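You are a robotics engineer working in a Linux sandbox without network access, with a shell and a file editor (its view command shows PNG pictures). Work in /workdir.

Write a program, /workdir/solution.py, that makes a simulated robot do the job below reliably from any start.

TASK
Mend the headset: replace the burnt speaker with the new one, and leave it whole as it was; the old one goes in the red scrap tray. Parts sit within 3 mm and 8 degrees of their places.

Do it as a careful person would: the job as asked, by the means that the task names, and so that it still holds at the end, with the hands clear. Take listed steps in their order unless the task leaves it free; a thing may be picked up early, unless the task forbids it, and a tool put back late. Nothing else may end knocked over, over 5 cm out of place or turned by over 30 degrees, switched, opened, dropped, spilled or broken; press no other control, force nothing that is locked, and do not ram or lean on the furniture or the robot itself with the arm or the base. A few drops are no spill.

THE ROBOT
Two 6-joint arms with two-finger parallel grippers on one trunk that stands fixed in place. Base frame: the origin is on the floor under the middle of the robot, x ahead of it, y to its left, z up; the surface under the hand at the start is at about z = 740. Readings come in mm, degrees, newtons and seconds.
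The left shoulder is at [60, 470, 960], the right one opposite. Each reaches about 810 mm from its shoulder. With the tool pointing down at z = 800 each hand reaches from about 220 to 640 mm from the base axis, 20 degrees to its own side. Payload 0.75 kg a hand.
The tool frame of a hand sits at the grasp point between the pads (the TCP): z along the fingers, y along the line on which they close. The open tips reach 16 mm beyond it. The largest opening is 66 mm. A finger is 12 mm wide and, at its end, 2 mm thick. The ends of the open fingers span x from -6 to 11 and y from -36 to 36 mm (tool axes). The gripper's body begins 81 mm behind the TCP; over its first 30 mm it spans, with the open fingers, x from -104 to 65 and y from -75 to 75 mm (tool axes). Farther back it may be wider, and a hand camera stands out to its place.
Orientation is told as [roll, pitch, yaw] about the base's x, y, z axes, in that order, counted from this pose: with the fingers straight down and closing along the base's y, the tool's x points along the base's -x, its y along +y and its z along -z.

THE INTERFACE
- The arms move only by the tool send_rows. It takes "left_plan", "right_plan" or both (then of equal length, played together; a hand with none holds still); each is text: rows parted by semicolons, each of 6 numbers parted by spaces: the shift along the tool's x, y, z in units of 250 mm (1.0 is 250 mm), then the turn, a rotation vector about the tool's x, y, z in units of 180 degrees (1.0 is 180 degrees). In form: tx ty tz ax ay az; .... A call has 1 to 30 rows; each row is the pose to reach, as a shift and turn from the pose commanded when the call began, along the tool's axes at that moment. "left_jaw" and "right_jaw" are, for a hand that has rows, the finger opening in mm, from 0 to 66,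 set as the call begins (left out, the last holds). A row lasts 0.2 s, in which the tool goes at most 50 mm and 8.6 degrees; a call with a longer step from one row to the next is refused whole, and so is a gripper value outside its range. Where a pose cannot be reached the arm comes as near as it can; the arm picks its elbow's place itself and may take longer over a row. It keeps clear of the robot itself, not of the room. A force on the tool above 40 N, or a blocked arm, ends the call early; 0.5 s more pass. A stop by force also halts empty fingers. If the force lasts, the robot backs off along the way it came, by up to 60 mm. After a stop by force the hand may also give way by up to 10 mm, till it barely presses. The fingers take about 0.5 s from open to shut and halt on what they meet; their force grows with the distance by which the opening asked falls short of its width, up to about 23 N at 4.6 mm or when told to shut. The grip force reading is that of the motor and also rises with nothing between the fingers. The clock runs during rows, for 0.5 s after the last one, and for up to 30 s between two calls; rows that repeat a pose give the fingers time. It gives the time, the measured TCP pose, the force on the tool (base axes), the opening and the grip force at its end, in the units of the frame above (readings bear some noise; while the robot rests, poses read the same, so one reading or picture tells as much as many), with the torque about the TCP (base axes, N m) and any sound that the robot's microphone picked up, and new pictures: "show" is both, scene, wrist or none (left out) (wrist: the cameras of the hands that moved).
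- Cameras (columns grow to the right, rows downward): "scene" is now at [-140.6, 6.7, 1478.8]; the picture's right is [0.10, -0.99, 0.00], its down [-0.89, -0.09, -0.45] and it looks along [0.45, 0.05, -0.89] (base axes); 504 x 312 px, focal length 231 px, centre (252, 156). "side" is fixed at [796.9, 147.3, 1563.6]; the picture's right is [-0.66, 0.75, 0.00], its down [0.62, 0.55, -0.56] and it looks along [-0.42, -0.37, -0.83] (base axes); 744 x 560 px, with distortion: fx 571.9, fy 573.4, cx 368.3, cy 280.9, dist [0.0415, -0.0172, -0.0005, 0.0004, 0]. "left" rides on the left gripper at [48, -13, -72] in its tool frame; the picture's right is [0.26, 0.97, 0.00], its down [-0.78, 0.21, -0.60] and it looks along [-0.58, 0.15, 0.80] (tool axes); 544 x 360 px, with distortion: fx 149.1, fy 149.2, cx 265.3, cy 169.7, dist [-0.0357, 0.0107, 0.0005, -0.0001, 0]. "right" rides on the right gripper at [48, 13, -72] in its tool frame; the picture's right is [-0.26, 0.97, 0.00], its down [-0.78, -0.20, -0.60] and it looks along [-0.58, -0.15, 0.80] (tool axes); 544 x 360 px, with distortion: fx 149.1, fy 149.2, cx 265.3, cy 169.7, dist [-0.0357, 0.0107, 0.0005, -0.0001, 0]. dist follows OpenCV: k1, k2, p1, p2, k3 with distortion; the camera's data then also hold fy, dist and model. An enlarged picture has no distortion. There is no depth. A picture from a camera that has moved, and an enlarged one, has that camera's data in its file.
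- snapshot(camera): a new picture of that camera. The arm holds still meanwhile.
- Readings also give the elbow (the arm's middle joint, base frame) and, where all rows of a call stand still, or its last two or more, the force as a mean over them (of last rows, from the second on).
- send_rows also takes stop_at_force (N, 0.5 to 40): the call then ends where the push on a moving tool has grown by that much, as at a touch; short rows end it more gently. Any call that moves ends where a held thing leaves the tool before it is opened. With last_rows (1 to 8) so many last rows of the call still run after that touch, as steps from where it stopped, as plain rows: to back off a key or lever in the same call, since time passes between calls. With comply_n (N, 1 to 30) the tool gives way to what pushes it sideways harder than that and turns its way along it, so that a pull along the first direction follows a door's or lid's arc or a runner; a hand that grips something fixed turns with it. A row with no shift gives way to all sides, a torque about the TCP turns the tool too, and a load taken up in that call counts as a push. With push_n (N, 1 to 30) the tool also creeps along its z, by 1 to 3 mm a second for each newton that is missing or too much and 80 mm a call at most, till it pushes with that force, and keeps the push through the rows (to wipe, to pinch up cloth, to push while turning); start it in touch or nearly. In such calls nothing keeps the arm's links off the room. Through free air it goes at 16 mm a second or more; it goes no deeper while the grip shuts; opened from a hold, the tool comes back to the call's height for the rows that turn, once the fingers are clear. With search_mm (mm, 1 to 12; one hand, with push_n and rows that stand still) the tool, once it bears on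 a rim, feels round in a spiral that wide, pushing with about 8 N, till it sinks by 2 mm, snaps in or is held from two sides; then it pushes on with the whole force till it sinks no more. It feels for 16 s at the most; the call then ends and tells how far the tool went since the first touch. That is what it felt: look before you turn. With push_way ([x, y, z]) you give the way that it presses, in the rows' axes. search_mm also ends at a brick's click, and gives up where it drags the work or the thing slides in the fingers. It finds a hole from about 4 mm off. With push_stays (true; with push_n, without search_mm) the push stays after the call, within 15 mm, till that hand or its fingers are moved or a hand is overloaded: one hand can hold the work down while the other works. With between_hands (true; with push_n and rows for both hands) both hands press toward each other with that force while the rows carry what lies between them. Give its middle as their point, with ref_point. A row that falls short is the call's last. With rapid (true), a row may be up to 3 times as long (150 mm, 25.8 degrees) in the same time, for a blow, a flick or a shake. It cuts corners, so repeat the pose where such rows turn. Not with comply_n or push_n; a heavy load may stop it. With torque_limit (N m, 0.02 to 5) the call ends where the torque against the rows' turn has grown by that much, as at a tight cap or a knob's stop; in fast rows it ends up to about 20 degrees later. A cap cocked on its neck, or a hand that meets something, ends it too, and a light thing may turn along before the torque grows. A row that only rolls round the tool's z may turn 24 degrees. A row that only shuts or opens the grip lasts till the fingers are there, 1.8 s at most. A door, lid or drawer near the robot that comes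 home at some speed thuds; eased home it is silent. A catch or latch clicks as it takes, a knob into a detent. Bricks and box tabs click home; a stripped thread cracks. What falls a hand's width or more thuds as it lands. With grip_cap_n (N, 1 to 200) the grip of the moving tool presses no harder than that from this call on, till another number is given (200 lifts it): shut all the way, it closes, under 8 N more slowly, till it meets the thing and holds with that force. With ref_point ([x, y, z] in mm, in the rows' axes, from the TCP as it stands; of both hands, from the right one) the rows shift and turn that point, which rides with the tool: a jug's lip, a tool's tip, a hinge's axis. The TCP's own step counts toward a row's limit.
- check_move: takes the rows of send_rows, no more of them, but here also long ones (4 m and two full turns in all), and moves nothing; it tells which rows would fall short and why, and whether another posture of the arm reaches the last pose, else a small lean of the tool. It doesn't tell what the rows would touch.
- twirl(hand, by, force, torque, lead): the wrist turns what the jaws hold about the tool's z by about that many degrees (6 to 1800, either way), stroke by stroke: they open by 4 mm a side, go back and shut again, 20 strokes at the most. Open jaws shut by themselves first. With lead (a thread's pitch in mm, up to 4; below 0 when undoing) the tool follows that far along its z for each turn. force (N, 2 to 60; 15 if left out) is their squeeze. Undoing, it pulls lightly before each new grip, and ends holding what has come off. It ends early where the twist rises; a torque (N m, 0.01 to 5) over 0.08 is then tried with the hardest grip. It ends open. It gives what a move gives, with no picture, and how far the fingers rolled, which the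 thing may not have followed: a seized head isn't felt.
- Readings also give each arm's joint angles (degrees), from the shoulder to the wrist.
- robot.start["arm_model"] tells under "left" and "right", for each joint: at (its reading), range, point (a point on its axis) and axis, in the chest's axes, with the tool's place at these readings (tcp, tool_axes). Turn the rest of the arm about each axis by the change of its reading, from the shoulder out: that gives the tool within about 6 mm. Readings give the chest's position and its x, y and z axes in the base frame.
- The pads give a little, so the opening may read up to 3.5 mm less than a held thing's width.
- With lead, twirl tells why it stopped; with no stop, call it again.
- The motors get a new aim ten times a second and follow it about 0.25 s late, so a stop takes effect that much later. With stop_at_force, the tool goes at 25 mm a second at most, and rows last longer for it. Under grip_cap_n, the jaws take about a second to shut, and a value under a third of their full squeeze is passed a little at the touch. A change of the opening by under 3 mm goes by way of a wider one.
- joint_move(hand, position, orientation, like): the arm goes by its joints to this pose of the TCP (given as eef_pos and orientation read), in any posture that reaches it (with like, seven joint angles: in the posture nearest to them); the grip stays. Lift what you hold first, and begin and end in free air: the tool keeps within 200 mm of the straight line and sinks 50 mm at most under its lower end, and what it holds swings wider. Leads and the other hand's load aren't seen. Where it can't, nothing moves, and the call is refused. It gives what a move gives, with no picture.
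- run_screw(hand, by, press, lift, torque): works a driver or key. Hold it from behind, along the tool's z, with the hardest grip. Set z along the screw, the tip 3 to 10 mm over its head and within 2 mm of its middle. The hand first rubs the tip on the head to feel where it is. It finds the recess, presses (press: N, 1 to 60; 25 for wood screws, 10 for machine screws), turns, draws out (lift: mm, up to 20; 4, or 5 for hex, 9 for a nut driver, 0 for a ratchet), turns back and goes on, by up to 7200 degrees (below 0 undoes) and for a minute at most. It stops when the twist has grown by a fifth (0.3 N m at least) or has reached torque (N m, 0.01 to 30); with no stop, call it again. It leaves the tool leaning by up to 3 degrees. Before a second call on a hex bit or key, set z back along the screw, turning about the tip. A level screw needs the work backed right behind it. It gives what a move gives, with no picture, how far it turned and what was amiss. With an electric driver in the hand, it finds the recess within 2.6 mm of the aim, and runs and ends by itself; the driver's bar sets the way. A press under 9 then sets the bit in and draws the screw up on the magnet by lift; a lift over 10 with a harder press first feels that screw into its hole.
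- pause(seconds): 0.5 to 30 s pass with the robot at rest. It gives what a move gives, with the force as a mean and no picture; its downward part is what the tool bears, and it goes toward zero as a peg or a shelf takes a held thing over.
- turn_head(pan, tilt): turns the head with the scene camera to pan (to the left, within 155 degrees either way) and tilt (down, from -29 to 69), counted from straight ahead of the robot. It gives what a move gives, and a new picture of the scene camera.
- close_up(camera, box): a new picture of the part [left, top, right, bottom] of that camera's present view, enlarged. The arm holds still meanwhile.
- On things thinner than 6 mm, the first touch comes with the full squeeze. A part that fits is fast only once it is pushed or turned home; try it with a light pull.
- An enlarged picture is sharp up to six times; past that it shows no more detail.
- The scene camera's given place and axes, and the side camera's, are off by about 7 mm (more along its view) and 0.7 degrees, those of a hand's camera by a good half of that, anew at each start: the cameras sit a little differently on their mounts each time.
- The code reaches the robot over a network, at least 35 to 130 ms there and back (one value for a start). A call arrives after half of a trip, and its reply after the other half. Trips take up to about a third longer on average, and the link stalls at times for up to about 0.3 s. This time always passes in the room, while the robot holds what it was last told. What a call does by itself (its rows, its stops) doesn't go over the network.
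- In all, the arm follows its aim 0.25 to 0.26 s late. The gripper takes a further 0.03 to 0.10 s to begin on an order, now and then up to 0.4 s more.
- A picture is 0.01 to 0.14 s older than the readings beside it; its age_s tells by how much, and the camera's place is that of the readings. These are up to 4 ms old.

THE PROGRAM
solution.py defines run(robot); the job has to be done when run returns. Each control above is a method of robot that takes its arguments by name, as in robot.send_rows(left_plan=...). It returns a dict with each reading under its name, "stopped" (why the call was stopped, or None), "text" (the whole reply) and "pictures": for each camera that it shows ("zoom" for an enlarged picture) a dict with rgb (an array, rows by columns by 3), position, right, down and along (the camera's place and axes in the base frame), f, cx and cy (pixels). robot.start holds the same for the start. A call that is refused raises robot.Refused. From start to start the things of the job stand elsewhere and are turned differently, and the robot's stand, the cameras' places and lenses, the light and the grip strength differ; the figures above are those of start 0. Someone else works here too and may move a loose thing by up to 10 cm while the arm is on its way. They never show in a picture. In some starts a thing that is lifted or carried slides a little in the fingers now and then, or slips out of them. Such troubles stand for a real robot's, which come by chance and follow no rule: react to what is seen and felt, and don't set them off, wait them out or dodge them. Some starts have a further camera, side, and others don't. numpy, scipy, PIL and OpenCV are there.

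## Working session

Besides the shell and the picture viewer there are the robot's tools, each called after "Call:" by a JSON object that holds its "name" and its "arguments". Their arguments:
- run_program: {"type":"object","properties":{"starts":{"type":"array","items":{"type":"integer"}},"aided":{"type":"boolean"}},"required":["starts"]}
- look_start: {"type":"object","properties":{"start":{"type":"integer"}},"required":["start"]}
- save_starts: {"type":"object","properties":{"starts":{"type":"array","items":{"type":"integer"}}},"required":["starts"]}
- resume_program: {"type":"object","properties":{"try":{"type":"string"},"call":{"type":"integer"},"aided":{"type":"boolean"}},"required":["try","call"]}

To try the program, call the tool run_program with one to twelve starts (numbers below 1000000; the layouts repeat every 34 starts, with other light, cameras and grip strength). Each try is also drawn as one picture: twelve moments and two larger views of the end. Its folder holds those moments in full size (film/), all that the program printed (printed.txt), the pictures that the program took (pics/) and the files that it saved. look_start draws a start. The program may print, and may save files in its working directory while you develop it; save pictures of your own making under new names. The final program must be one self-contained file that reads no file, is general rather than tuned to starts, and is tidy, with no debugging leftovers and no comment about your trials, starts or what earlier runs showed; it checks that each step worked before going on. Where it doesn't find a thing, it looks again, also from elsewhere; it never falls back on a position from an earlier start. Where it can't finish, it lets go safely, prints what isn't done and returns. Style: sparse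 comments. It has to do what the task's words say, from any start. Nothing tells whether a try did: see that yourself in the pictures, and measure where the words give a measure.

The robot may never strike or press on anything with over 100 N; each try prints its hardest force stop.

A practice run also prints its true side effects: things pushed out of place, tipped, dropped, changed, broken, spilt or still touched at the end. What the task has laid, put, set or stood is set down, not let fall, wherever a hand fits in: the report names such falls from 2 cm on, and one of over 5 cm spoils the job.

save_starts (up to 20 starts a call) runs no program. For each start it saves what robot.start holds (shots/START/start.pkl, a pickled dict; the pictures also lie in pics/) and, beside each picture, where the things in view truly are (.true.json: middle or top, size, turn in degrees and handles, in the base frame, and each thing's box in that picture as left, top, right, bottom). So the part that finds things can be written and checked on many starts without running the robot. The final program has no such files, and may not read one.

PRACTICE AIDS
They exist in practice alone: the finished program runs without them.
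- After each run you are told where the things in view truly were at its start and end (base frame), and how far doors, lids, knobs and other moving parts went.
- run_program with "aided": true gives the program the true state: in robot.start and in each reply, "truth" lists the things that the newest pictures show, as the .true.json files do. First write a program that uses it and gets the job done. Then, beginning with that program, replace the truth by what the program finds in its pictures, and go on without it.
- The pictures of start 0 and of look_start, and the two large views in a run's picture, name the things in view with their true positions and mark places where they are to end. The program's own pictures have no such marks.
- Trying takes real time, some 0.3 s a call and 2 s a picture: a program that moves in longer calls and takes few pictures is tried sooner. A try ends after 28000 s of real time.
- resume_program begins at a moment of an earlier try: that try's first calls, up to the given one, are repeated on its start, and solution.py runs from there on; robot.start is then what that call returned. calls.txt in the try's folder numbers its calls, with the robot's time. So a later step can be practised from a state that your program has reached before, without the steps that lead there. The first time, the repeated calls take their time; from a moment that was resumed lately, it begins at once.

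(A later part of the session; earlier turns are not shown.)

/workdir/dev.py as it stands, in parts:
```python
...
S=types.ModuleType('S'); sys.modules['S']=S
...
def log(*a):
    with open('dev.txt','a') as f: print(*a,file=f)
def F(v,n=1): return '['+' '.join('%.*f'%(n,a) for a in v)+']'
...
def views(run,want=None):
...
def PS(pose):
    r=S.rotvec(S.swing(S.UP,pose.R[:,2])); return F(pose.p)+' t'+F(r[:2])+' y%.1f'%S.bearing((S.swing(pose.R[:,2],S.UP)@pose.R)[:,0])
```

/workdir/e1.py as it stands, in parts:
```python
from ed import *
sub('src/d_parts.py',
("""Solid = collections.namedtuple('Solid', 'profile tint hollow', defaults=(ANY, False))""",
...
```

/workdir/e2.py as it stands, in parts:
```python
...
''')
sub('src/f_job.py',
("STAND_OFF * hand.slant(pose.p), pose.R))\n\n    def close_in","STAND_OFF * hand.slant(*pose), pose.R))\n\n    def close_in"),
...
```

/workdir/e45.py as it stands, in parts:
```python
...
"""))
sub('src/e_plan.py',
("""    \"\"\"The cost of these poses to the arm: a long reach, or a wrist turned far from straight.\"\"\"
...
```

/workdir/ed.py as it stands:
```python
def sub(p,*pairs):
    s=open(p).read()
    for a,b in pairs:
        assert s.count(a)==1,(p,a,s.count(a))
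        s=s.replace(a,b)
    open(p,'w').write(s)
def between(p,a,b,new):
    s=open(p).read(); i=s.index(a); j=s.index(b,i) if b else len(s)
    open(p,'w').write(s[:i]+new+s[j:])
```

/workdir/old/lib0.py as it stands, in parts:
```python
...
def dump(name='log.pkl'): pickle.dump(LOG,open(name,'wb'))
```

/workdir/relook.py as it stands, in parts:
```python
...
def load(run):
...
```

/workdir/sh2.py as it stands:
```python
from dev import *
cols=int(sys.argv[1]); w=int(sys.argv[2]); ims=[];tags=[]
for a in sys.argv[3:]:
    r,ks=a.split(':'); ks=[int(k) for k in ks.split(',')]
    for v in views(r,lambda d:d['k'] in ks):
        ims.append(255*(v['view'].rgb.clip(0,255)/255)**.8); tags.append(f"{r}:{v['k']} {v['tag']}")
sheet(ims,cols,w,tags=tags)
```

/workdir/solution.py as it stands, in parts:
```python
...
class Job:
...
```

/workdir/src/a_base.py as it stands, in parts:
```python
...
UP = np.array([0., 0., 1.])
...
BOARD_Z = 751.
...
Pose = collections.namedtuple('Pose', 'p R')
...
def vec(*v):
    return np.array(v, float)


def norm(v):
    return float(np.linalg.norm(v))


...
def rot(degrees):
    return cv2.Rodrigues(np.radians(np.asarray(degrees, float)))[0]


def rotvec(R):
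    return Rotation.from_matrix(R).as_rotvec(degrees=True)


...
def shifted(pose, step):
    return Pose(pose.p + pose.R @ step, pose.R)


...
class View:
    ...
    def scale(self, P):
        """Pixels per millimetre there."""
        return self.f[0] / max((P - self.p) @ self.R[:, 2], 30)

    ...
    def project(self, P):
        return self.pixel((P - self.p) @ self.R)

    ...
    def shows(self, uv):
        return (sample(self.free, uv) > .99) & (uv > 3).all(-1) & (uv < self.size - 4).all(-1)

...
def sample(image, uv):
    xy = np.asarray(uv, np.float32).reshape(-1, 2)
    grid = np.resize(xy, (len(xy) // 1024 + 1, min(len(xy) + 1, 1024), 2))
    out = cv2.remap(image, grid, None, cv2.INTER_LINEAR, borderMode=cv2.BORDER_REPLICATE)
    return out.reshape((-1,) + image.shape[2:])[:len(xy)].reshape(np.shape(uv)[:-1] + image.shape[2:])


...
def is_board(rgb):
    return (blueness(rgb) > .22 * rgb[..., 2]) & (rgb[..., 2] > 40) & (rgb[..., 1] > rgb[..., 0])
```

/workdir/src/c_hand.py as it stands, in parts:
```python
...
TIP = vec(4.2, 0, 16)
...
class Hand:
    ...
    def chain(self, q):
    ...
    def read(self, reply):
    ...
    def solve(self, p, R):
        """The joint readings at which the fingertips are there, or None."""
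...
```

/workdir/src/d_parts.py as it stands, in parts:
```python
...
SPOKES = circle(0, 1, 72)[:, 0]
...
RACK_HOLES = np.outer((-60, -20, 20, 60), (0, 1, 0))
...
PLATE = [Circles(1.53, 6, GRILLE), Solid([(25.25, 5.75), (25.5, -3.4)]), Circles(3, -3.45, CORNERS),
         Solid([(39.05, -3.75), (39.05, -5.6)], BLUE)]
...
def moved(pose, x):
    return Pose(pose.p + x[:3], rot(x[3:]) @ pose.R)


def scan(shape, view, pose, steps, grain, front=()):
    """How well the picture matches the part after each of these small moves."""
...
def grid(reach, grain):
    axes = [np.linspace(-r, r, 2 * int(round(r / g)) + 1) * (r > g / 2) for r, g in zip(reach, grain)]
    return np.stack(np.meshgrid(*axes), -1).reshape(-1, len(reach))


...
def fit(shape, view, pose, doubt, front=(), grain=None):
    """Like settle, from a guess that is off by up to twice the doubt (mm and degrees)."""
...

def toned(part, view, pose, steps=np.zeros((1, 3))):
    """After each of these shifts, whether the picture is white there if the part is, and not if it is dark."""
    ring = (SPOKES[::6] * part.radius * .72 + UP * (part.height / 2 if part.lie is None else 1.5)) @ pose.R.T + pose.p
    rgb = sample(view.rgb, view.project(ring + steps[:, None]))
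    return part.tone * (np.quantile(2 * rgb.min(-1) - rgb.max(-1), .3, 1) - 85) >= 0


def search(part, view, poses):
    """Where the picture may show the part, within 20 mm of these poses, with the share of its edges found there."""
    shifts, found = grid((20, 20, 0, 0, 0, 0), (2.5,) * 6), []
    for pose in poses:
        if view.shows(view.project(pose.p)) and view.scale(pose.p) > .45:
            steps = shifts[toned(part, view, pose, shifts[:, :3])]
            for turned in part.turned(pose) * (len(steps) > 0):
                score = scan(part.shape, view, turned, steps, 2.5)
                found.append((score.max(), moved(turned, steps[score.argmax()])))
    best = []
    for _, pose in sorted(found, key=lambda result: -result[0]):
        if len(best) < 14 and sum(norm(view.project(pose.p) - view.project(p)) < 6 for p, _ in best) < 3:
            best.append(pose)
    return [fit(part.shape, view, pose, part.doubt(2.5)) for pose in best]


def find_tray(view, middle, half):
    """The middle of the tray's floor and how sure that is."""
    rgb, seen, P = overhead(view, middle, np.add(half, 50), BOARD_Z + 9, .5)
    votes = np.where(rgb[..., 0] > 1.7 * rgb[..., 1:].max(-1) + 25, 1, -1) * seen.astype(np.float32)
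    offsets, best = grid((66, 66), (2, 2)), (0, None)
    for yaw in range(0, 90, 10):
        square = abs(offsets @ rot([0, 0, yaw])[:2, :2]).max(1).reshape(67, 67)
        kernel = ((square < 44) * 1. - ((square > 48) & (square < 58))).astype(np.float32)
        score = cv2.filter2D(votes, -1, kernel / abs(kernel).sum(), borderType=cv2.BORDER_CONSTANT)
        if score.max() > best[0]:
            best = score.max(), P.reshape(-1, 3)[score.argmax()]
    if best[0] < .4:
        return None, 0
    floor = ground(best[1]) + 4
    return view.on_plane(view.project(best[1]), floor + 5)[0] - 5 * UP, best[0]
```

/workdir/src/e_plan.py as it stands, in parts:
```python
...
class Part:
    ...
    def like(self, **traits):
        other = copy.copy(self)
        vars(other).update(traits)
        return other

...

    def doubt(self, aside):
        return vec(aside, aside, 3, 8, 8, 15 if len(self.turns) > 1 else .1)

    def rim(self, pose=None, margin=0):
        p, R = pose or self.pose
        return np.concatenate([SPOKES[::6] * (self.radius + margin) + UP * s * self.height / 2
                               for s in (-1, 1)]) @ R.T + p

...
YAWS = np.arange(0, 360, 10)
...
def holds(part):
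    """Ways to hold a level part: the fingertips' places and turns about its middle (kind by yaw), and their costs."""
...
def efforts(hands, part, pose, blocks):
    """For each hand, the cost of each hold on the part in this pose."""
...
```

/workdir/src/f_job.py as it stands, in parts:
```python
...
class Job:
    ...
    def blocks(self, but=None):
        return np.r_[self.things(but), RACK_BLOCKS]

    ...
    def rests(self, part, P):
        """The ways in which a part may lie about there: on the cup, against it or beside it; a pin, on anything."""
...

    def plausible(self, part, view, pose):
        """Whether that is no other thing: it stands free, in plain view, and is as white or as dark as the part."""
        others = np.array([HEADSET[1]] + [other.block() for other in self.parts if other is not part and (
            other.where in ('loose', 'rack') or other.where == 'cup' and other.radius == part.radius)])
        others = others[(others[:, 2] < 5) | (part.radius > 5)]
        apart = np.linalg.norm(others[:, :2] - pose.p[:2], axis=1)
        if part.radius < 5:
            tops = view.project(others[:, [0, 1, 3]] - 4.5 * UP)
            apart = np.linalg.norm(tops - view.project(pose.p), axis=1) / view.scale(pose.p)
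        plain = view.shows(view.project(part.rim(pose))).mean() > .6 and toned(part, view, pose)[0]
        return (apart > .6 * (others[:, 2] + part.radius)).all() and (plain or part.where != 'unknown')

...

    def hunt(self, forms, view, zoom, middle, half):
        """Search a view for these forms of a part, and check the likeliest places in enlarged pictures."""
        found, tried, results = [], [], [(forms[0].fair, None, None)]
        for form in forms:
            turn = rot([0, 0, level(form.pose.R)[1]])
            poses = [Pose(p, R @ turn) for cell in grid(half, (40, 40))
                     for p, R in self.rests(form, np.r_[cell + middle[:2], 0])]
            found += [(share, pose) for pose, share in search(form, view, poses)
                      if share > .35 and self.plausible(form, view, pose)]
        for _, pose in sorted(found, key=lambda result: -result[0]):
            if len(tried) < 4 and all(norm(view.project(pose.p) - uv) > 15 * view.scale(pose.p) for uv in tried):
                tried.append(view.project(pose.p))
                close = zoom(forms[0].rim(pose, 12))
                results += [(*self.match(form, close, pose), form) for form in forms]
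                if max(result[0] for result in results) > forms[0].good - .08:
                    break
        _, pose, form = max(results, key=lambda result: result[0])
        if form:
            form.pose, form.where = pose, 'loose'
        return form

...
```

```bash
cd /workdir && cat >> t_far.py <<'E'
h=j.hands[0]; print(h.limits.T)
def raw(self,p,R):
    origin, axes = self.board
    R = axes @ R
    p = axes @ p + origin - self.error[6:] - R @ TIP
    q=self.q+self.error[:6]
    for _ in range(60):
        p0, R0, J = self.chain(q)
        miss = np.r_[p - p0, rotvec(R @ R0.T)]
        step = np.linalg.solve(J.T @ J + 1e-4 * np.eye(6), J.T @ miss)
        q = q + step * min(1, 15 / abs(step).max())
    return F(q-self.error[:6]),'%.2f'%abs(miss).max()
p,R,_=holds(pin)
for pose in (shifted(j.rack,RACK_HOLES[0]),shifted(j.rack,RACK_HOLES[1]),j.pins[3].pose):
    cost=efforts(j.hands,pin,pose,j.blocks(pin))[0]
    for i in np.argsort(cost,axis=None)[:40:8]:
        kind,k=np.unravel_index(i,cost.shape); print(F(pose.p),'%.1f'%cost[kind,k],YAWS[k],'lean %.0f'%np.degrees(np.arcsin(-R[kind,k][2,0])),raw(h,p[kind,k]+pose.p,R[kind,k]))
E
python3 t_far.py | tail -17
```

```text
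[[-175. -104.    2. -175. -105. -175.]
 [ 175.   70.  178.  175.  126.  175.]]
[134.4 56.3 763.3] 8.9 320 lean 36 ('[46.8 68.6 35.5 -6.3 39.9 8.3]', '0.00')
[134.4 56.3 763.3] 9.7 320 lean 32 ('[46.7 74.4 22.1 -4.8 51.4 6.8]', '0.00')
[134.4 56.3 763.3] 10.2 300 lean 36 ('[42.7 70.0 32.7 14.4 43.5 -26.6]', '0.00')
[134.4 56.3 763.3] 11.3 330 lean 36 ('[48.7 72.3 27.9 -15.3 45.8 24.1]', '0.00')
[134.4 56.3 763.3] 16.1 310 lean 32 ('[44.9 80.7 9.3 2.8 57.8 -7.6]', '0.11')
[134.4 96.3 763.3] 3.8 320 lean 32 ('[43.9 62.2 46.9 -3.4 38.7 4.0]', '0.00')
[134.4 96.3 763.3] 4.4 320 lean 28 ('[43.8 66.0 37.7 -2.7 48.1 3.3]', '0.00')
[134.4 96.3 763.3] 4.9 300 lean 32 ('[40.1 63.5 44.1 14.9 42.9 -30.0]', '0.00')
[134.4 96.3 763.3] 5.2 310 lean 32 ('[42.1 63.4 44.4 6.2 40.4 -13.4]', '0.00')
[134.4 96.3 763.3] 5.6 330 lean 28 ('[45.4 67.7 34.2 -9.5 50.9 17.7]', '0.00')
[23.0 -23.0 769.5] 8.4 310 lean 36 ('[58.0 65.3 40.8 -7.7 38.0 10.6]', '0.00')
[23.0 -23.0 769.5] 43.5 320 lean 36 ('[60.1 66.6 38.3 -17.6 41.6 27.7]', '0.00')
[23.0 -23.0 769.5] 65.6 330 lean 32 ('[61.2 86.2 -2.8 -17.1 68.7 31.6]', '3.15')
[23.0 -23.0 769.5] 89.5 300 lean 24 ('[56.3 71.2 25.0 1.1 59.3 -5.7]', '14.97')
[23.0 -23.0 769.5] 103.7 330 lean 36 ('[61.9 70.8 29.8 -24.1 49.6 40.7]', '0.00')
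```

```bash
cd /workdir && for d in runs/0[4-5]*_start*; do s=${d##*start}; l=$((s%34)); if [ $l = 0 -o $l = 11 ]; then if [ -f $d/dev.txt ]; then echo "$d L$l: $(grep -E "CARRY|plan |raised Lost|SWING|TROUBLE|EASED" $d/dev.txt | awk '/CARRY/{p=($4=="pin"); if(p) printf " |"} p&&/plan /{printf " %s%s/%s", substr($3,1,1),$5,$9} p&&/raised Lost/{printf " X"} p&&/SWING/{printf " SW"} /TROUBLE/{printf " TROUBLE"}')"; fi; fi; done | cut -c1-330
```

```text
runs/044_start0 L0:  | r15.6/23 | l1.8/24 X
runs/044_start11 L11:  | l10.9/21 X X l10.3/28 X l10.7/28 | l1.4/20 | l43.6/27 | l9.5/23 | l40.7/-12
runs/045_start0 L0:  | r9.0/23 | l1.8/23 X l1.9/24 | r47.7/29 | l26.1/32 X l18.5/32 X l123.2/30 X l12.7/32 | l12.8/33 | r20.9/28 | l2.7/24 | r9.5/24
runs/045_start11 L11:  | l15.7/21 X l10.3/28 X l10.7/27 X l10.9/27 | l1.4/20 | l43.0/27 | l7.9/23 X l12.4/19 X l38.1/19
runs/046_start11 L11:  | l9.6/25 X l10.4/28 | l1.5/19 | l47.8/27 | l12.4/23 X l28.6/19 X l12.8/19 | l13.1/20 | r53.3/32 | l1.3/20 | l10.0/28
runs/047_start0 L0:  | r10.6/23 X r3.9/-29 r11.3/-8 r3.6/-25 r10.4/-0 r4.3/-32 X X r5.2/-30 r7.7/-4 r5.3/-31 r8.3/-1 r5.8/6 X X r4.3/1 r4.0/8 r7.0/-35 r11.2/4 r5.1/-31 X X r81.5/29 r385.8/-11 TROUBLE
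runs/047_start11 L11:  | l10.4/28 X l10.8/27 X X l1.4/30 | l1.4/19 X l15.7/15 l3.4/-21 SW | l44.6/27 X l56.1/27 X l4.1/-20 SW | l10.8/19
runs/048_start0 L0:  | r21.0/23 X X r4.3/34 | l2.2/23 X l1.9/24 X l11.4/-24 SW | r35.5/29 X l179.4/24 l6.9/32 TROUBLE
runs/050_start136 L0:  | r27.7/27 | l1.7/24 X l1.7/23 | r51.9/36 | l33.3/32 X l45.2/31 | l27.6/33 | r68.3/36 X r32.7/31
runs/050_start147 L11:  | l8.6/25 | l1.4/20 X X l1.4/20 X l8.2/-20 SW | l29.0/23 | l16.5/23 X l8.5/27 | l18.8/25 | l31.7/25 | l1.3/20 | l9.4/28
runs/051_start136 L0:  | r29.7/27 | l1.7/24 | r46.6/36 | l42.2/31 X l53.1/31 X l54.2/31 | l21.4/32 | r71.4/37 | l2.0/24 X X l2.0/24 | r12.6/28
runs/051_start170 L0:  | r11.4/23 | l1.8/24 X l1.9/23 | r40.8/32 | l49.7/31 X l45.4/31 | l15.0/33 | r49.0/28 | l2.9/24 X l3.3/24 | r10.3/28
runs/051_start181 L11:  | l11.8/28 X l12.0/28 | l1.4/19 | r50.2/36 | l7.8/23 X l7.8/23 X l7.5/23 | l7.3/28 | r43.1/36 | l1.3/20 | l11.6/29
runs/052_start204 L0:  | r18.5/27 | l1.6/24 X l1.7/23 | r66.6/36 | l43.1/32 X l31.2/32 X l30.5/32 X l14.0/32 | l16.8/33 | r63.5/37 | l1.8/20 | r12.5/28
runs/052_start215 L11:  | l9.4/25 | l1.5/19 | r35.7/36 r7.5/-11 SW X X r3.2/17 l2.4/-21 SW | l6.8/23 X l8.6/23 | l6.9/25 X r10.8/2 r9.4/-6 r13.9/5 r10.6/-0 | r15.4/32 X r15.2/32 | l1.3/20 | l9.6/28
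runs/055_start238 L0:  | r12.7/27 | l1.6/23 X l1.6/24 | r68.2/33 X r66.1/33 | l38.2/32 X l12.3/32 | l12.9/32 | r26.4/33 | l1.5/24 | r11.5/28 X r10.8/29
runs/055_start249 L11:  | l11.6/25 | l1.5/19 | r39.5/36 | l11.6/23 X l10.7/23 X l10.4/23 | l7.6/29 | r49.5/36 | l1.3/20 | l12.8/33
runs/058_start1031 L11:  | l15.0/29 | l1.4/20 | r42.9/36 | l14.7/23 X l18.2/23 | l11.3/28 | r59.0/37 | l1.4/21 | l15.0/32
runs/058_start272 L0:  | r25.4/23 | l1.4/20 X l1.4/19 X l1.4/19 | r48.1/33 | l8.0/34 l9.1/34 X l8.3/33 X l3.7/28 X l7.8/34 X l10.2/36 SW TROUBLE
runs/058_start283 L11:  | l13.0/25 | l1.4/20 | l31.3/23 | l6.9/23 X l6.2/24 X l5.5/24 TROUBLE
runs/058_start306 L0:  | r14.5/27 X r8.4/32 r19.2/33 r2.3/-21 SW | l1.9/24 X l1.6/23 | r57.1/36 | l31.3/31 X l13.4/32 TROUBLE
```

```bash
cd /workdir && cp -r src bak/src_058run && cat ed.py && grep -c "left the tool" runs/05[0-6]*/dev.txt 2>/dev/null | grep -v ":0" | head -30
```

```text
def sub(p,*pairs):
    s=open(p).read()
    for a,b in pairs:
        assert s.count(a)==1,(p,a,s.count(a))
        s=s.replace(a,b)
    open(p,'w').write(s)
def between(p,a,b,new):
    s=open(p).read(); i=s.index(a); j=s.index(b,i) if b else len(s)
    open(p,'w').write(s[:i]+new+s[j:])
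runs/050_start145/dev.txt:1
runs/051_start136/dev.txt:1
runs/051_start165/dev.txt:1
runs/052_start216/dev.txt:1
runs/052_start236/dev.txt:1
runs/055_start264/dev.txt:1
```

```bash
cd /workdir && cat > t_tint.py <<'E'
from dev import *
import collections
out=collections.defaultdict(list)
T={'PLATE':(S.BLUE,39,12,.72),'GASKET':(S.ORANGE,23,7,.86),'SCREEN':(S.RED,27.5,7,.72)}
for run in sorted(glob.glob('runs/058_*'))+sorted(glob.glob('runs/055_*')):
    for d in views(run,lambda d:any(f[0] in T and f[2]>.7 for f in d['fits']) and d['k']%4==0):
        for n,P,q,_ in d['fits']:
            if n in T and q>.7:
                t,r,h,s=T[n]; v=d['view']
                for s in (.72,.86):
                    ring=(S.SPOKES[::6]*r*s+S.UP*h/2)@P.R.T+P.p
                    c=np.log(S.sample(v.rgb,v.project(ring))+20)@np.array(t,float)
                    out[n,s].append((np.quantile(c,.5),np.quantile(c,.7),run))
                break
for k,v in out.items():
    a=np.array([x[:2] for x in v]); print(k,len(a),np.quantile(a[:,0],[0,.02,.1,.5,.9]),np.quantile(a[:,1],[0,.02,.1,.5,.9]))
E
time python3 t_tint.py
```

```text
('PLATE', 0.72) 358 [-0.07 -0.03  0.06  0.45  0.62] [-0.05  0.09  0.4   0.59  0.7 ]
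('PLATE', 0.86) 358 [-0.07 -0.04  0.05  0.29  0.48] [-0.03  0.02  0.26  0.51  0.68]
('GASKET', 0.72) 35 [-0.12 -0.    0.13  0.81  0.99] [0.86 0.89 0.98 1.29 1.45]
('GASKET', 0.86) 35 [0.87 1.   1.13 1.28 1.34] [0.97 1.04 1.16 1.3  1.36]
('SCREEN', 0.72) 74 [0.48 0.49 0.53 0.56 0.59] [0.52 0.53 0.55 0.58 0.61]
('SCREEN', 0.86) 74 [0.51 0.52 0.53 0.57 0.6 ] [0.53 0.54 0.55 0.58 0.61]
real	0m3.821s
user	0m2.599s
sys	0m0.795s
```

```bash
cd /workdir && cat > t_tint.py <<'E'
from dev import *
import collections
for run in sorted(glob.glob('runs/058_*'))+sorted(glob.glob('runs/055_*')):
    a=[];b=[]
    for d in views(run,lambda d:any(f[0]=='PLATE' and f[2]>.8 for f in d['fits']) and d['k']%3==0):
        for n,P,q,_ in d['fits']:
            if n=='PLATE' and q>.8:
                v=d['view']; uv=v.project((S.SPOKES[::3]*39*.8+S.UP*1.5)@P.R.T+P.p); ok=v.shows(uv)
                c=np.log(S.sample(v.rgb,uv)+20)@np.array(S.BLUE,float)
                if ok.sum()>12: a.append(np.quantile(c[ok],.6))
                bd=v.rgb[S.is_board(v.rgb)]; 
                break
    vv=views(run,lambda d:d['tag']=='look' and d['k']<30)
    for d in vv:
        v=d['view']; c=np.log(v.rgb[::4,::4][S.is_board(v.rgb[::4,::4])]+20)@np.array(S.BLUE,float); b.append(np.quantile(c,[.5,.8]))
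    print(run[5:],np.quantile(a,[0,.1,.5]),np.max(b,0))
E
time python3 t_tint.py
```

```text
058_start1031 [0.22 0.27 0.55] [0.29 0.32]
058_start272 [0.27 0.4  0.55] [0.28 0.41]
058_start274 [0.43 0.45 0.53] [0.28 0.31]
058_start277 [0.19 0.25 0.46] [0.28 0.29]
058_start280 [0.52 0.56 0.64] [0.29 0.31]
058_start283 [0.58 0.58 0.59] [0.28 0.29]
058_start287 [0.56 0.56 0.63] [0.28 0.31]
058_start290 [0.32 0.35 0.52] [0.28 0.29]
058_start293 [0.43 0.46 0.49] [0.28 0.29]
058_start296 [0.07 0.39 0.62] [0.27 0.3 ]
058_start302 [0.68 0.69 0.72] [0.28 0.3 ]
058_start306 [0.36 0.41 0.54] [0.26 0.29]
055_start238 [0.18 0.18 0.55] [0.27 0.3 ]
055_start240 [0.26 0.38 0.51] [0.27 0.3 ]
055_start243 [0.2  0.33 0.44] [0.27 0.29]
055_start246 [0.13 0.15 0.41] [0.28 0.29]
055_start249 [-0.13  0.28  0.52] [0.3  0.34]
055_start250 [0.38 0.49 0.59] [0.27 0.29]
055_start254 [0.44 0.45 0.47] [0.26 0.29]
055_start255 [0.13 0.23 0.42] [0.27 0.29]
055_start261 [0.43 0.46 0.61] [0.27 0.29]
055_start264 [0.44 0.45 0.56] [0.28 0.3 ]
055_start269 [0.34 0.36 0.53] [0.26 0.28]
055_start270 [0.4  0.41 0.54] [0.28 0.3 ]
real	0m4.399s
user	0m4.252s
sys	0m0.299s
```

```bash
cd /workdir && cat > mk_lost.py <<'E'
from dev import *
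import re
KEY={'ear pad':'black ear pad','dust screen':'screen','plate':'plate','gasket':'gasket','burnt speaker':'burnt','new speaker':'new speaker'}
cases=[]
for run in sorted(glob.glob('runs/05[3-8]_*')):
    if not os.path.exists(run+'/dev.txt'): continue
    L=open(run+'/dev.txt').read().split('\n'); want={}
    for i,l in enumerate(L):
        m=re.search(r"LOCATE \['(.*)'\]",l)
        if m and m.group(1)!='pin' and i>20:
            ks=[]
            for l2 in L[i+1:]:
                if 'PICK' in l2 or 'raised' in l2 or 'headzoom' in l2 or 'CARRY' in l2: break
                m2=re.search(r'look #(\d+)',l2)
                if m2: ks.append(int(m2.group(1)))
            for k in ks[:3]: want[k]=m.group(1)
    if not want: continue
    for d in views(run,lambda d:d['k'] in want):
        if not d['truth']: continue
        t=[t for t in d['truth'] if KEY[want[d['k']]] in t[0]]
        if not t: continue
        v=d['view']; v.rgb=v.rgb.astype(np.float16)
        cases.append(dict(run=run[5:],k=d['k'],name=want[d['k']],view=v,truth=d['truth'],t=t[0]))
        print(run[5:],d['k'],want[d['k']],F(t[0][1],0),t[0][2],end=' ; ')
pickle.dump(cases,open('lost.pkl','wb')); print(len(cases))
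E
python3 mk_lost.py; python3 -c "
from dev import *
print(set(t[0] for c in pickle.load(open('lost.pkl','rb')) for t in c['truth']))"
```

```text
055_start255 99 new speaker [-66 -314 758] 0 ; 055_start264 223 dust screen [42 101 755] 0 ; 055_start269 87 burnt speaker [-78 -67 758] 0 ; 055_start269 109 gasket [121 218 754] 0 ; 058_start1031 112 gasket [-13 7 778] 14 ; 058_start1031 128 plate [-51 104 757] 0 ; 058_start1031 129 plate [-51 104 757] 0 ; 058_start1031 131 plate [-51 104 757] 0 ; 058_start1031 218 ear pad [83 -228 764] 0 ; 058_start274 73 plate [1 191 757] 0 ; 058_start274 74 plate [1 191 757] 0 ; 058_start274 100 new speaker [1 2 770] 0 ; 058_start274 126 gasket [-8 10 778] 14 ; 058_start274 145 plate [1 1 775] 0 ; 058_start274 311 dust screen [0 2 780] 0 ; 058_start277 12 dust screen [41 104 755] 0 ; 058_start277 80 gasket [79 221 754] 0 ; 058_start277 95 burnt speaker [-78 -68 758] 0 ; 058_start277 118 gasket [78 221 754] 0 ; 058_start277 197 dust screen [6 4 785] 1 ; 058_start280 103 plate [25 112 757] 0 ; 058_start280 105 plate [25 112 757] 0 ; 058_start280 114 gasket [2 1 776] 0 ; 058_start280 124 burnt speaker [2 1 770] 0 ; 058_start280 134 new speaker [-82 -94 758] 0 ; 058_start280 150 gasket [5 6 777] 22 ; 058_start280 164 plate [3 -1 782] 11 ; 058_start280 167 plate [3 -1 782] 11 ; 058_start280 170 plate [3 -1 782] 11 ; 058_start283 7 ear pad [-1 0 781] 0 ; 058_start283 19 dust screen [74 -61 755] 0 ; 058_start283 102 gasket [-61 -47 833] 11 ; 058_start283 105 gasket [-116 -79 833] 10 ; 058_start283 107 gasket [-51 -95 833] 10 ; 058_start283 116 gasket [-99 -105 834] 7 ; 058_start283 118 gasket [-47 -67 832] 7 ; 058_start283 119 gasket [-112 -59 832] 7 ; 058_start283 126 gasket [-67 -42 834] 6 ; 058_start283 128 gasket [-112 -89 831] 6 ; 058_start283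 130 gasket [-46 -89 831] 6 ; 058_start283 140 gasket [-20 -71 759] 12 ; 058_start283 149 burnt speaker [19 -232 761] 25 ; 058_start283 159 new speaker [-61 -250 758] 0 ; 058_start283 162 new speaker [-61 -250 758] 0 ; 058_start283 169 new speaker [1 2 770] 1 ; 058_start283 206 plate [5 2 783] 12 ; 058_start283 208 plate [5 2 783] 12 ; 058_start283 209 plate [5 2 783] 12 ; 058_start287 13 ear pad [-57 102 764] 0 ; 058_start287 108 gasket [81 221 754] 0 ; 058_start287 118 burnt speaker [1 2 770] 1 ; 058_start287 158 plate [0 -1 782] 11 ; 058_start287 160 plate [0 -1 782] 11 ; 058_start287 161 plate [0 -1 782] 11 ; 058_start290 19 dust screen [35 84 755] 0 ; 058_start290 82 plate [-2 1 782] 10 ; 058_start290 86 plate [-45 231 757] 0 ; 058_start290 101 burnt speaker [1 1 770] 1 ; 058_start290 130 plate [5 2 783] 12 ; 058_start290 200 ear pad [1 1 783] 1 ; 058_start293 7 ear pad [-52 96 764] 0 ; 058_start293 19 dust screen [40 104 755] 0 ; 058_start293 94 plate [2 192 757] 0 ; 058_start293 95 plate [2 192 757] 0 ; 058_start293 96 plate [2 192 757] 0 ; 058_start293 105 gasket [0 2 776] 1 ; 058_start293 117 burnt speaker [-93 -131 762] 0 ; 058_start293 148 plate [18 91 773] 13 ; 058_start293 149 plate [18 91 773] 13 ; 058_start293 150 plate [18 91 773] 13 ; 058_start296 13 dust screen [34 84 755] 0 ; 058_start296 116 burnt speaker [-55 -326 761] 11 ; 058_start296 130 new speaker [-94 33 758] 0 ; 058_start296 142 gasket [48 92 754] 0 ; 058_start296 154 plate [1 -3 783] 13 ; 058_start296 156 plate [1 -3 783] 13 ; 058_start296 222 dust screen [1 1 780] 1 ; 058_start296 238 ear pad [1 1 782] 0 ; 058_start302 18 ear pad [-52 102 764] 0 ; 058_start302 27 dust screen [78 128 755] 0 ; 058_start306 153 plate [-59 -265 757] 0 ; 058_start306 164 gasket [-113 -82 842] 2 ; 058_start306 166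 gasket [-49 -99 838] 2 ; 058_start306 167 gasket [-88 -43 837] 2 ; 84
{'red scrap tray', 'cream basket', 'burnt speaker', 'blue project board', 'red dust screen', 'yellow basket', 'black headset', 'new speaker', 'blue speaker plate', 'blue t-shirt', 'green t-shirt', 'headset leaflet', 'orange gasket', 'black ear pad', 'white pin'}
```

```bash
cd /workdir && cat > ev_lost.py <<'E'
from dev import *
import time
from multiprocessing import Pool
class Rb: start=pickle.load(open('shots/272/start.pkl','rb'))
cases=[c for c in pickle.load(open('lost.pkl','rb')) if c['t'][1][2]<820]
def one(i):
    c=cases[i]; j=S.Job(Rb); v=c['view']; v.rgb=v.rgb.astype(np.float32)
    T={t[0]:t for t in c['truth']}
    for p,n in ((j.pad,'black ear pad'),(j.screen,'red dust screen'),(j.plate,'blue speaker plate'),(j.gasket,'orange gasket'),(j.old,'burnt speaker'),(j.new,'new speaker')):
        if p.name==c['name']: part=p
        if n in T:
            p.pose=S.Pose(T[n][1]+S.UP,np.eye(3)); p.where='cup' if S.norm(p.pose.p[:2])<4 else 'loose'
        else: p.where='unknown'; 
    j.plate.pose=j.plate.pose if j.plate.where!='unknown' else S.Pose(S.vec(0,400,757),np.eye(3))
    for k,p in enumerate(j.pins): p.where='unknown'
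    part.where='unknown'; P=c['t'][1]; t0=time.time()
    part.pose=S.Pose(P+(5,5,30),np.eye(3))
    f=j.hunt([part],v,lambda P:v,P+(13,-9,0),(120,120))
    d=f and f.pose.p-P-S.UP
    ok=f is not None and S.norm(d*(1,1,.5))<7
    return ok,f is not None and not ok,time.time()-t0,'%s:%d %s %s t%d -> %s'%(c['run'],c['k'],c['name'],F(P,0),c['t'][2],f and (F(d),PS(f.pose)))
if __name__=='__main__':
    idx=range(len(cases)) if len(sys.argv)<2 else [i for i,c in enumerate(cases) if c['t'][2]>5]
    R=Pool(2).map(one,idx,1)
    for r in R:
        if not r[0]: print('WRONG' if r[1] else 'none ','%.0fs'%r[2],r[3])
    print(sum(r[0] for r in R),'ok',sum(r[1] for r in R),'wrong of',len(R),'mean %.1f s max %.1f'%(np.mean([r[2] for r in R]),max(r[2] for r in R)))
E
export OMP_NUM_THREADS=1 OPENBLAS_NUM_THREADS=1; time python3 ev_lost.py
```

```text
none  3s 058_start1031:128 plate [-51 104 757] t0 -> None
none  3s 058_start1031:129 plate [-51 104 757] t0 -> None
WRONG 6s 058_start1031:131 plate [-51 104 757] t0 -> ('[134.8 -112.6 14.2]', '[83.8 -8.6 772.2] t[-5.5 32.0] y66.1')
WRONG 6s 058_start280:103 plate [25 112 757] t0 -> ('[147.3 -121.7 1.5]', '[172.3 -9.7 759.5] t[2.7 35.0] y59.0')
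WRONG 5s 058_start280:105 plate [25 112 757] t0 -> ('[137.9 -111.0 -5.1]', '[162.9 1.0 752.9] t[0.3 42.7] y-62.7')
WRONG 1s 058_start280:134 new speaker [-82 -94 758] t0 -> ('[76.2 94.5 7.9]', '[-5.8 0.5 766.9] t[0.5 0.6] y0.0')
none  1s 058_start280:150 gasket [5 6 777] t22 -> None
none  7s 058_start280:164 plate [3 -1 782] t11 -> None
WRONG 10s 058_start280:167 plate [3 -1 782] t11 -> ('[166.1 -164.4 -31.0]', '[169.1 -165.4 752.0] t[18.6 19.3] y42.1')
none  7s 058_start280:170 plate [3 -1 782] t11 -> None
WRONG 1s 058_start283:159 new speaker [-61 -250 758] t0 -> ('[-9.3 -1.6 5.1]', '[-70.3 -251.6 764.1] t[-4.3 3.8] y0.1')
none  5s 058_start283:206 plate [5 2 783] t12 -> None
none  5s 058_start283:208 plate [5 2 783] t12 -> None
none  5s 058_start283:209 plate [5 2 783] t12 -> None
none  5s 058_start287:158 plate [0 -1 782] t11 -> None
none  4s 058_start287:160 plate [0 -1 782] t11 -> None
none  4s 058_start287:161 plate [0 -1 782] t11 -> None
none  4s 058_start293:95 plate [2 192 757] t0 -> None
none  4s 058_start293:148 plate [18 91 773] t13 -> None
none  4s 058_start293:149 plate [18 91 773] t13 -> None
none  4s 058_start293:150 plate [18 91 773] t13 -> None
WRONG 2s 058_start296:116 burnt speaker [-55 -326 761] t11 -> ('[6.7 -0.0 -14.7]', '[-48.3 -326.0 747.3] t[1.8 -1.5] y-0.0')
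50 ok 7 wrong of 72 mean 2.4 s max 9.8
real	1m27.649s
user	2m37.872s
sys	0m10.350s
```

```bash
cd /workdir && python3 - <<'E'
from ed import *
sub('src/f_job.py',
("""    def plausible(self, part, view, pose):
""","""    def perches(self, part, P):
        \"\"\"The ways in which a part may lie aslant on other things about there.\"\"\"
        blocks = self.blocks()
        under = blocks[np.linalg.norm(blocks[:, :2] - P[:2], axis=1) < blocks[:, 2] + part.radius]
        for z in np.arange(BOARD_Z + 9, min(under[:, 3].max(initial=0), 782) + 6, 10):
            for tilt in (0 * UP, *13 * SPOKES[::12], *24 * SPOKES[::9]):
                yield Pose(vec(P[0], P[1], z + part.height / 2), rot(tilt))

    def plausible(self, part, view, pose):
"""),
("""    def hunt(self, forms, view, zoom, middle, half):
""","""    def hunt(self, forms, view, zoom, middle, half, ways):
"""),
("for p, R in self.rests(form, np.r_[cell + middle[:2], 0])]","for p, R in ways(form, np.r_[cell + middle[:2], 0])]"),
)
E
sed -i 's/f=j.hunt(\[part\],v,lambda P:v,P+(13,-9,0),(120,120))/f=j.hunt([part],v,lambda P:v,P+(13,-9,0),(120,120),j.perches if len(sys.argv)>1 else j.rests)/' ev_lost.py
export OMP_NUM_THREADS=1 OPENBLAS_NUM_THREADS=1; time python3 ev_lost.py t
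```

```text
WRONG 22s 058_start280:164 plate [3 -1 782] t11 -> ('[198.4 -136.7 -33.1]', '[201.4 -137.7 749.9] t[11.7 25.0] y-4.5')
WRONG 21s 058_start280:167 plate [3 -1 782] t11 -> ('[109.5 -144.9 -5.9]', '[112.5 -145.9 777.1] t[30.1 6.9] y5.4')
WRONG 22s 058_start280:170 plate [3 -1 782] t11 -> ('[155.1 -106.4 -5.5]', '[158.1 -107.4 777.5] t[11.1 25.9] y-49.4')
WRONG 22s 058_start283:206 plate [5 2 783] t12 -> ('[87.1 -109.8 -17.8]', '[92.1 -107.8 766.2] t[19.6 24.2] y62.6')
WRONG 21s 058_start283:208 plate [5 2 783] t12 -> ('[193.2 -147.0 -34.1]', '[198.2 -145.0 749.9] t[11.8 24.0] y-61.9')
WRONG 22s 058_start283:209 plate [5 2 783] t12 -> ('[135.4 -136.9 -7.8]', '[140.4 -134.9 776.2] t[19.8 16.8] y60.3')
WRONG 25s 058_start287:158 plate [0 -1 782] t11 -> ('[154.9 -107.4 -5.0]', '[154.9 -108.4 778.0] t[12.0 25.4] y129.1')
WRONG 25s 058_start287:160 plate [0 -1 782] t11 -> ('[153.3 -109.9 -4.6]', '[153.3 -110.9 778.4] t[12.3 25.0] y10.4')
WRONG 25s 058_start287:161 plate [0 -1 782] t11 -> ('[123.8 -120.8 3.3]', '[123.8 -121.8 786.3] t[21.4 17.4] y56.8')
WRONG 23s 058_start290:130 plate [5 2 783] t12 -> ('[151.8 -137.9 -17.2]', '[156.8 -135.9 766.8] t[20.4 26.0] y-55.5')
WRONG 22s 058_start293:148 plate [18 91 773] t13 -> ('[181.6 -200.1 -27.0]', '[199.6 -109.1 747.0] t[-19.7 51.1] y131.8')
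WRONG 19s 058_start293:149 plate [18 91 773] t13 -> ('[67.9 -149.9 13.2]', '[85.9 -58.9 787.2] t[20.9 18.7] y-60.5')
WRONG 24s 058_start293:150 plate [18 91 773] t13 -> ('[185.1 -184.1 -26.6]', '[203.1 -93.1 747.4] t[-17.8 45.1] y18.3')
none  0s 058_start296:116 burnt speaker [-55 -326 761] t11 -> None
WRONG 28s 058_start296:154 plate [1 -3 783] t13 -> ('[97.8 -107.7 -17.0]', '[98.8 -110.7 767.0] t[33.1 20.8] y-129.5')
WRONG 22s 058_start296:156 plate [1 -3 783] t13 -> ('[150.4 -139.4 -16.9]', '[151.4 -142.4 767.1] t[22.4 21.9] y121.2')
6 ok 15 wrong of 22 mean 17.5 s max 27.9
real	3m17.543s
user	6m13.906s
sys	0m6.737s
```

```bash
cd /workdir && python3 - <<'E'
from ed import *
between('src/d_parts.py','def toned(','def find_tray(','''def toned(part, view, pose, steps=np.zeros((1, 3))):
    """After each of these shifts, whether the picture is as white, as dark or as coloured there as the part."""
    ring = (SPOKES[::6] * part.radius * .72 + UP * (part.height / 2 if part.lie is None else 1.5)) @ pose.R.T + pose.p
    rgb = sample(view.rgb, view.project(ring + steps[:, None]))
    if not part.tone:
        return np.quantile(np.log(rgb + 20) @ part.shape[-1].tint, .7, 1) > .36
    return part.tone * (np.quantile(2 * rgb.min(-1) - rgb.max(-1), .3, 1) - 85) >= 0


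def search(part, view, poses):
    """Where the picture may show the part, within 20 mm of these poses, with the share of its edges found there."""
    shifts, found = grid((20, 20, 0, 0, 0, 0), (2.5,) * 6), []
    # From afar the plate's holes are too small to tell.
    shape, turned = (PLATE[1::2], lambda pose: [pose]) if part.shape is PLATE else (part.shape, part.turned)
    for pose in poses:
        if view.shows(view.project(pose.p)) and view.scale(pose.p) > .45:
            steps = shifts[toned(part, view, pose, shifts[:, :3])]
            for guess in turned(pose) * (len(steps) > 0):
                score = scan(shape, view, guess, steps, 2.5)
                found.append((score.max(), moved(guess, steps[score.argmax()])))
    best = []
    for _, pose in sorted(found, key=lambda result: -result[0]):
        if len(best) < 14 and sum(norm(view.project(pose.p) - view.project(p)) < 6 for p, _ in best) < 3:
            best.append(pose)
    return [fit(shape, view, pose, part.doubt(2.5, shape is part.shape)) for pose in best]


''')
sub('src/e_plan.py',("""    def doubt(self, aside):
        return vec(aside, aside, 3, 8, 8, 15 if len(self.turns) > 1 else .1)""","""    def doubt(self, aside, turning=True):
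        return vec(aside, aside, 3, 8, 8, 15 if turning and len(self.turns) > 1 else .1)"""))
sub('src/f_job.py',("""        others = others[(others[:, 2] < 5) | (part.radius > 5)]
""","""        others = others[(others[:, 2] < 5) | (part.radius > 5)] if part.tone else others[:1]
"""),("it stands free, in plain view, and is as white or as dark as the part.","it stands free of its likes, in plain view, and has the part's tone."))
E
export OMP_NUM_THREADS=1 OPENBLAS_NUM_THREADS=1; time python3 ev_lost.py t;  time python3 ev_lost.py
```

```text
none  4s 058_start283:206 plate [5 2 783] t12 -> None
none  6s 058_start283:208 plate [5 2 783] t12 -> None
none  4s 058_start283:209 plate [5 2 783] t12 -> None
none  0s 058_start296:116 burnt speaker [-55 -326 761] t11 -> None
18 ok 0 wrong of 22 mean 2.8 s max 5.9
none  2s 058_start1031:128 plate [-51 104 757] t0 -> None
none  2s 058_start1031:129 plate [-51 104 757] t0 -> None
none  2s 058_start1031:131 plate [-51 104 757] t0 -> None
WRONG 1s 058_start280:134 new speaker [-82 -94 758] t0 -> ('[76.2 94.5 7.9]', '[-5.8 0.5 766.9] t[0.5 0.6] y0.0')
none  1s 058_start280:150 gasket [5 6 777] t22 -> None
WRONG 1s 058_start283:159 new speaker [-61 -250 758] t0 -> ('[-9.3 -1.6 5.1]', '[-70.3 -251.6 764.1] t[-4.3 3.8] y0.1')
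none  3s 058_start283:206 plate [5 2 783] t12 -> None
none  3s 058_start283:208 plate [5 2 783] t12 -> None
none  3s 058_start283:209 plate [5 2 783] t12 -> None
none  0s 058_start293:95 plate [2 192 757] t0 -> None
none  2s 058_start293:149 plate [18 91 773] t13 -> None
WRONG 1s 058_start296:116 burnt speaker [-55 -326 761] t11 -> ('[6.7 -0.0 -14.7]', '[-48.3 -326.0 747.3] t[1.8 -1.5] y-0.0')
60 ok 3 wrong of 72 mean 1.0 s max 3.1
real	0m34.495s
user	0m59.188s
sys	0m3.554s

real	0m38.867s
user	1m11.041s
sys	0m4.316s
```

```bash
cd /workdir && python3 sh2.py 3 544 058_start1031:128,129,131 058_start293:95,149 058_start280:134 && cat > t_lost.py <<'E'
from dev import *
class Rb: start=pickle.load(open('shots/272/start.pkl','rb'))
for c in pickle.load(open('lost.pkl','rb')):
    if (c['run'],c['k']) in (('058_start283',206),('058_start283',209),('058_start1031',128),('058_start1031',131)):
        v=c['view']; v.rgb=v.rgb.astype(np.float32); j=S.Job(Rb); P=c['t'][1]
        poses=[S.Pose(P,S.rot(t)) for t in (0*S.UP,*13*S.SPOKES[::12])]
        r=sorted(S.search(j.plate,v,poses),key=lambda r:-r[1])[:2]; print(c['run'],c['k'],[(PS(p),'%.2f'%q,j.plausible(j.plate.like(where='unknown'),v,p),v.shows(v.project(j.plate.rim(p))).mean().round(2)) for p,q in r])
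        for p,q in r[:1]: print('   ',[ '%s %.2f'%(PS(a),b) for a,b in [S.fit(S.PLATE,v,g,j.plate.doubt(4)) for g in j.plate.turned(p)]])
E
python3 t_lost.py
```

```text
058_start1031 128 [('[-52.2 101.6 758.9] t[0.0 -0.5] y0.0', '0.63', np.True_, np.float64(0.83)), ('[-52.1 102.1 758.1] t[0.1 -1.2] y-0.0', '0.58', np.True_, np.float64(0.83))]
    ['[-51.8 101.6 758.5] t[1.0 -0.8] y-1.0 0.31', '[-58.7 92.5 755.6] t[0.2 -0.6] y-53.8 0.21', '[-58.4 93.2 755.0] t[1.8 -4.8] y78.0 0.21']
058_start1031 131 [('[-53.8 102.2 759.5] t[-1.0 -2.0] y-0.0', '0.64', np.True_, np.float64(0.96)), ('[-53.8 102.3 759.4] t[-1.5 -2.4] y0.0', '0.64', np.True_, np.float64(0.96))]
    ['[-62.7 95.8 754.7] t[-2.0 -2.3] y14.7 0.18', '[-59.7 94.4 755.6] t[4.1 -7.1] y-59.7 0.18', '[-62.7 96.6 755.1] t[-1.4 -3.6] y72.4 0.18']
058_start283 206 [('[3.4 0.8 783.7] t[0.4 8.5] y0.0', '0.82', np.True_, np.float64(0.79)), ('[3.2 0.9 784.1] t[0.3 9.1] y0.5', '0.81', np.True_, np.float64(0.79))]
    ['[-6.9 1.9 782.0] t[-6.7 5.5] y13.9 0.19', '[-3.7 3.9 781.0] t[-9.8 1.0] y-42.6 0.19', '[-4.1 2.6 781.2] t[-7.9 0.5] y83.2 0.20']
058_start283 209 [('[3.3 0.7 784.0] t[-0.8 9.2] y0.5', '0.69', np.True_, np.float64(1.0)), ('[3.1 0.8 784.3] t[-0.1 9.3] y-0.5', '0.69', np.True_, np.float64(1.0))]
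    ['[3.3 0.9 784.8] t[-1.6 9.0] y-1.1 0.38', '[3.2 0.9 784.9] t[-1.5 8.8] y-61.0 0.33', '[-4.7 3.5 779.5] t[-0.8 4.1] y62.4 0.23']
```

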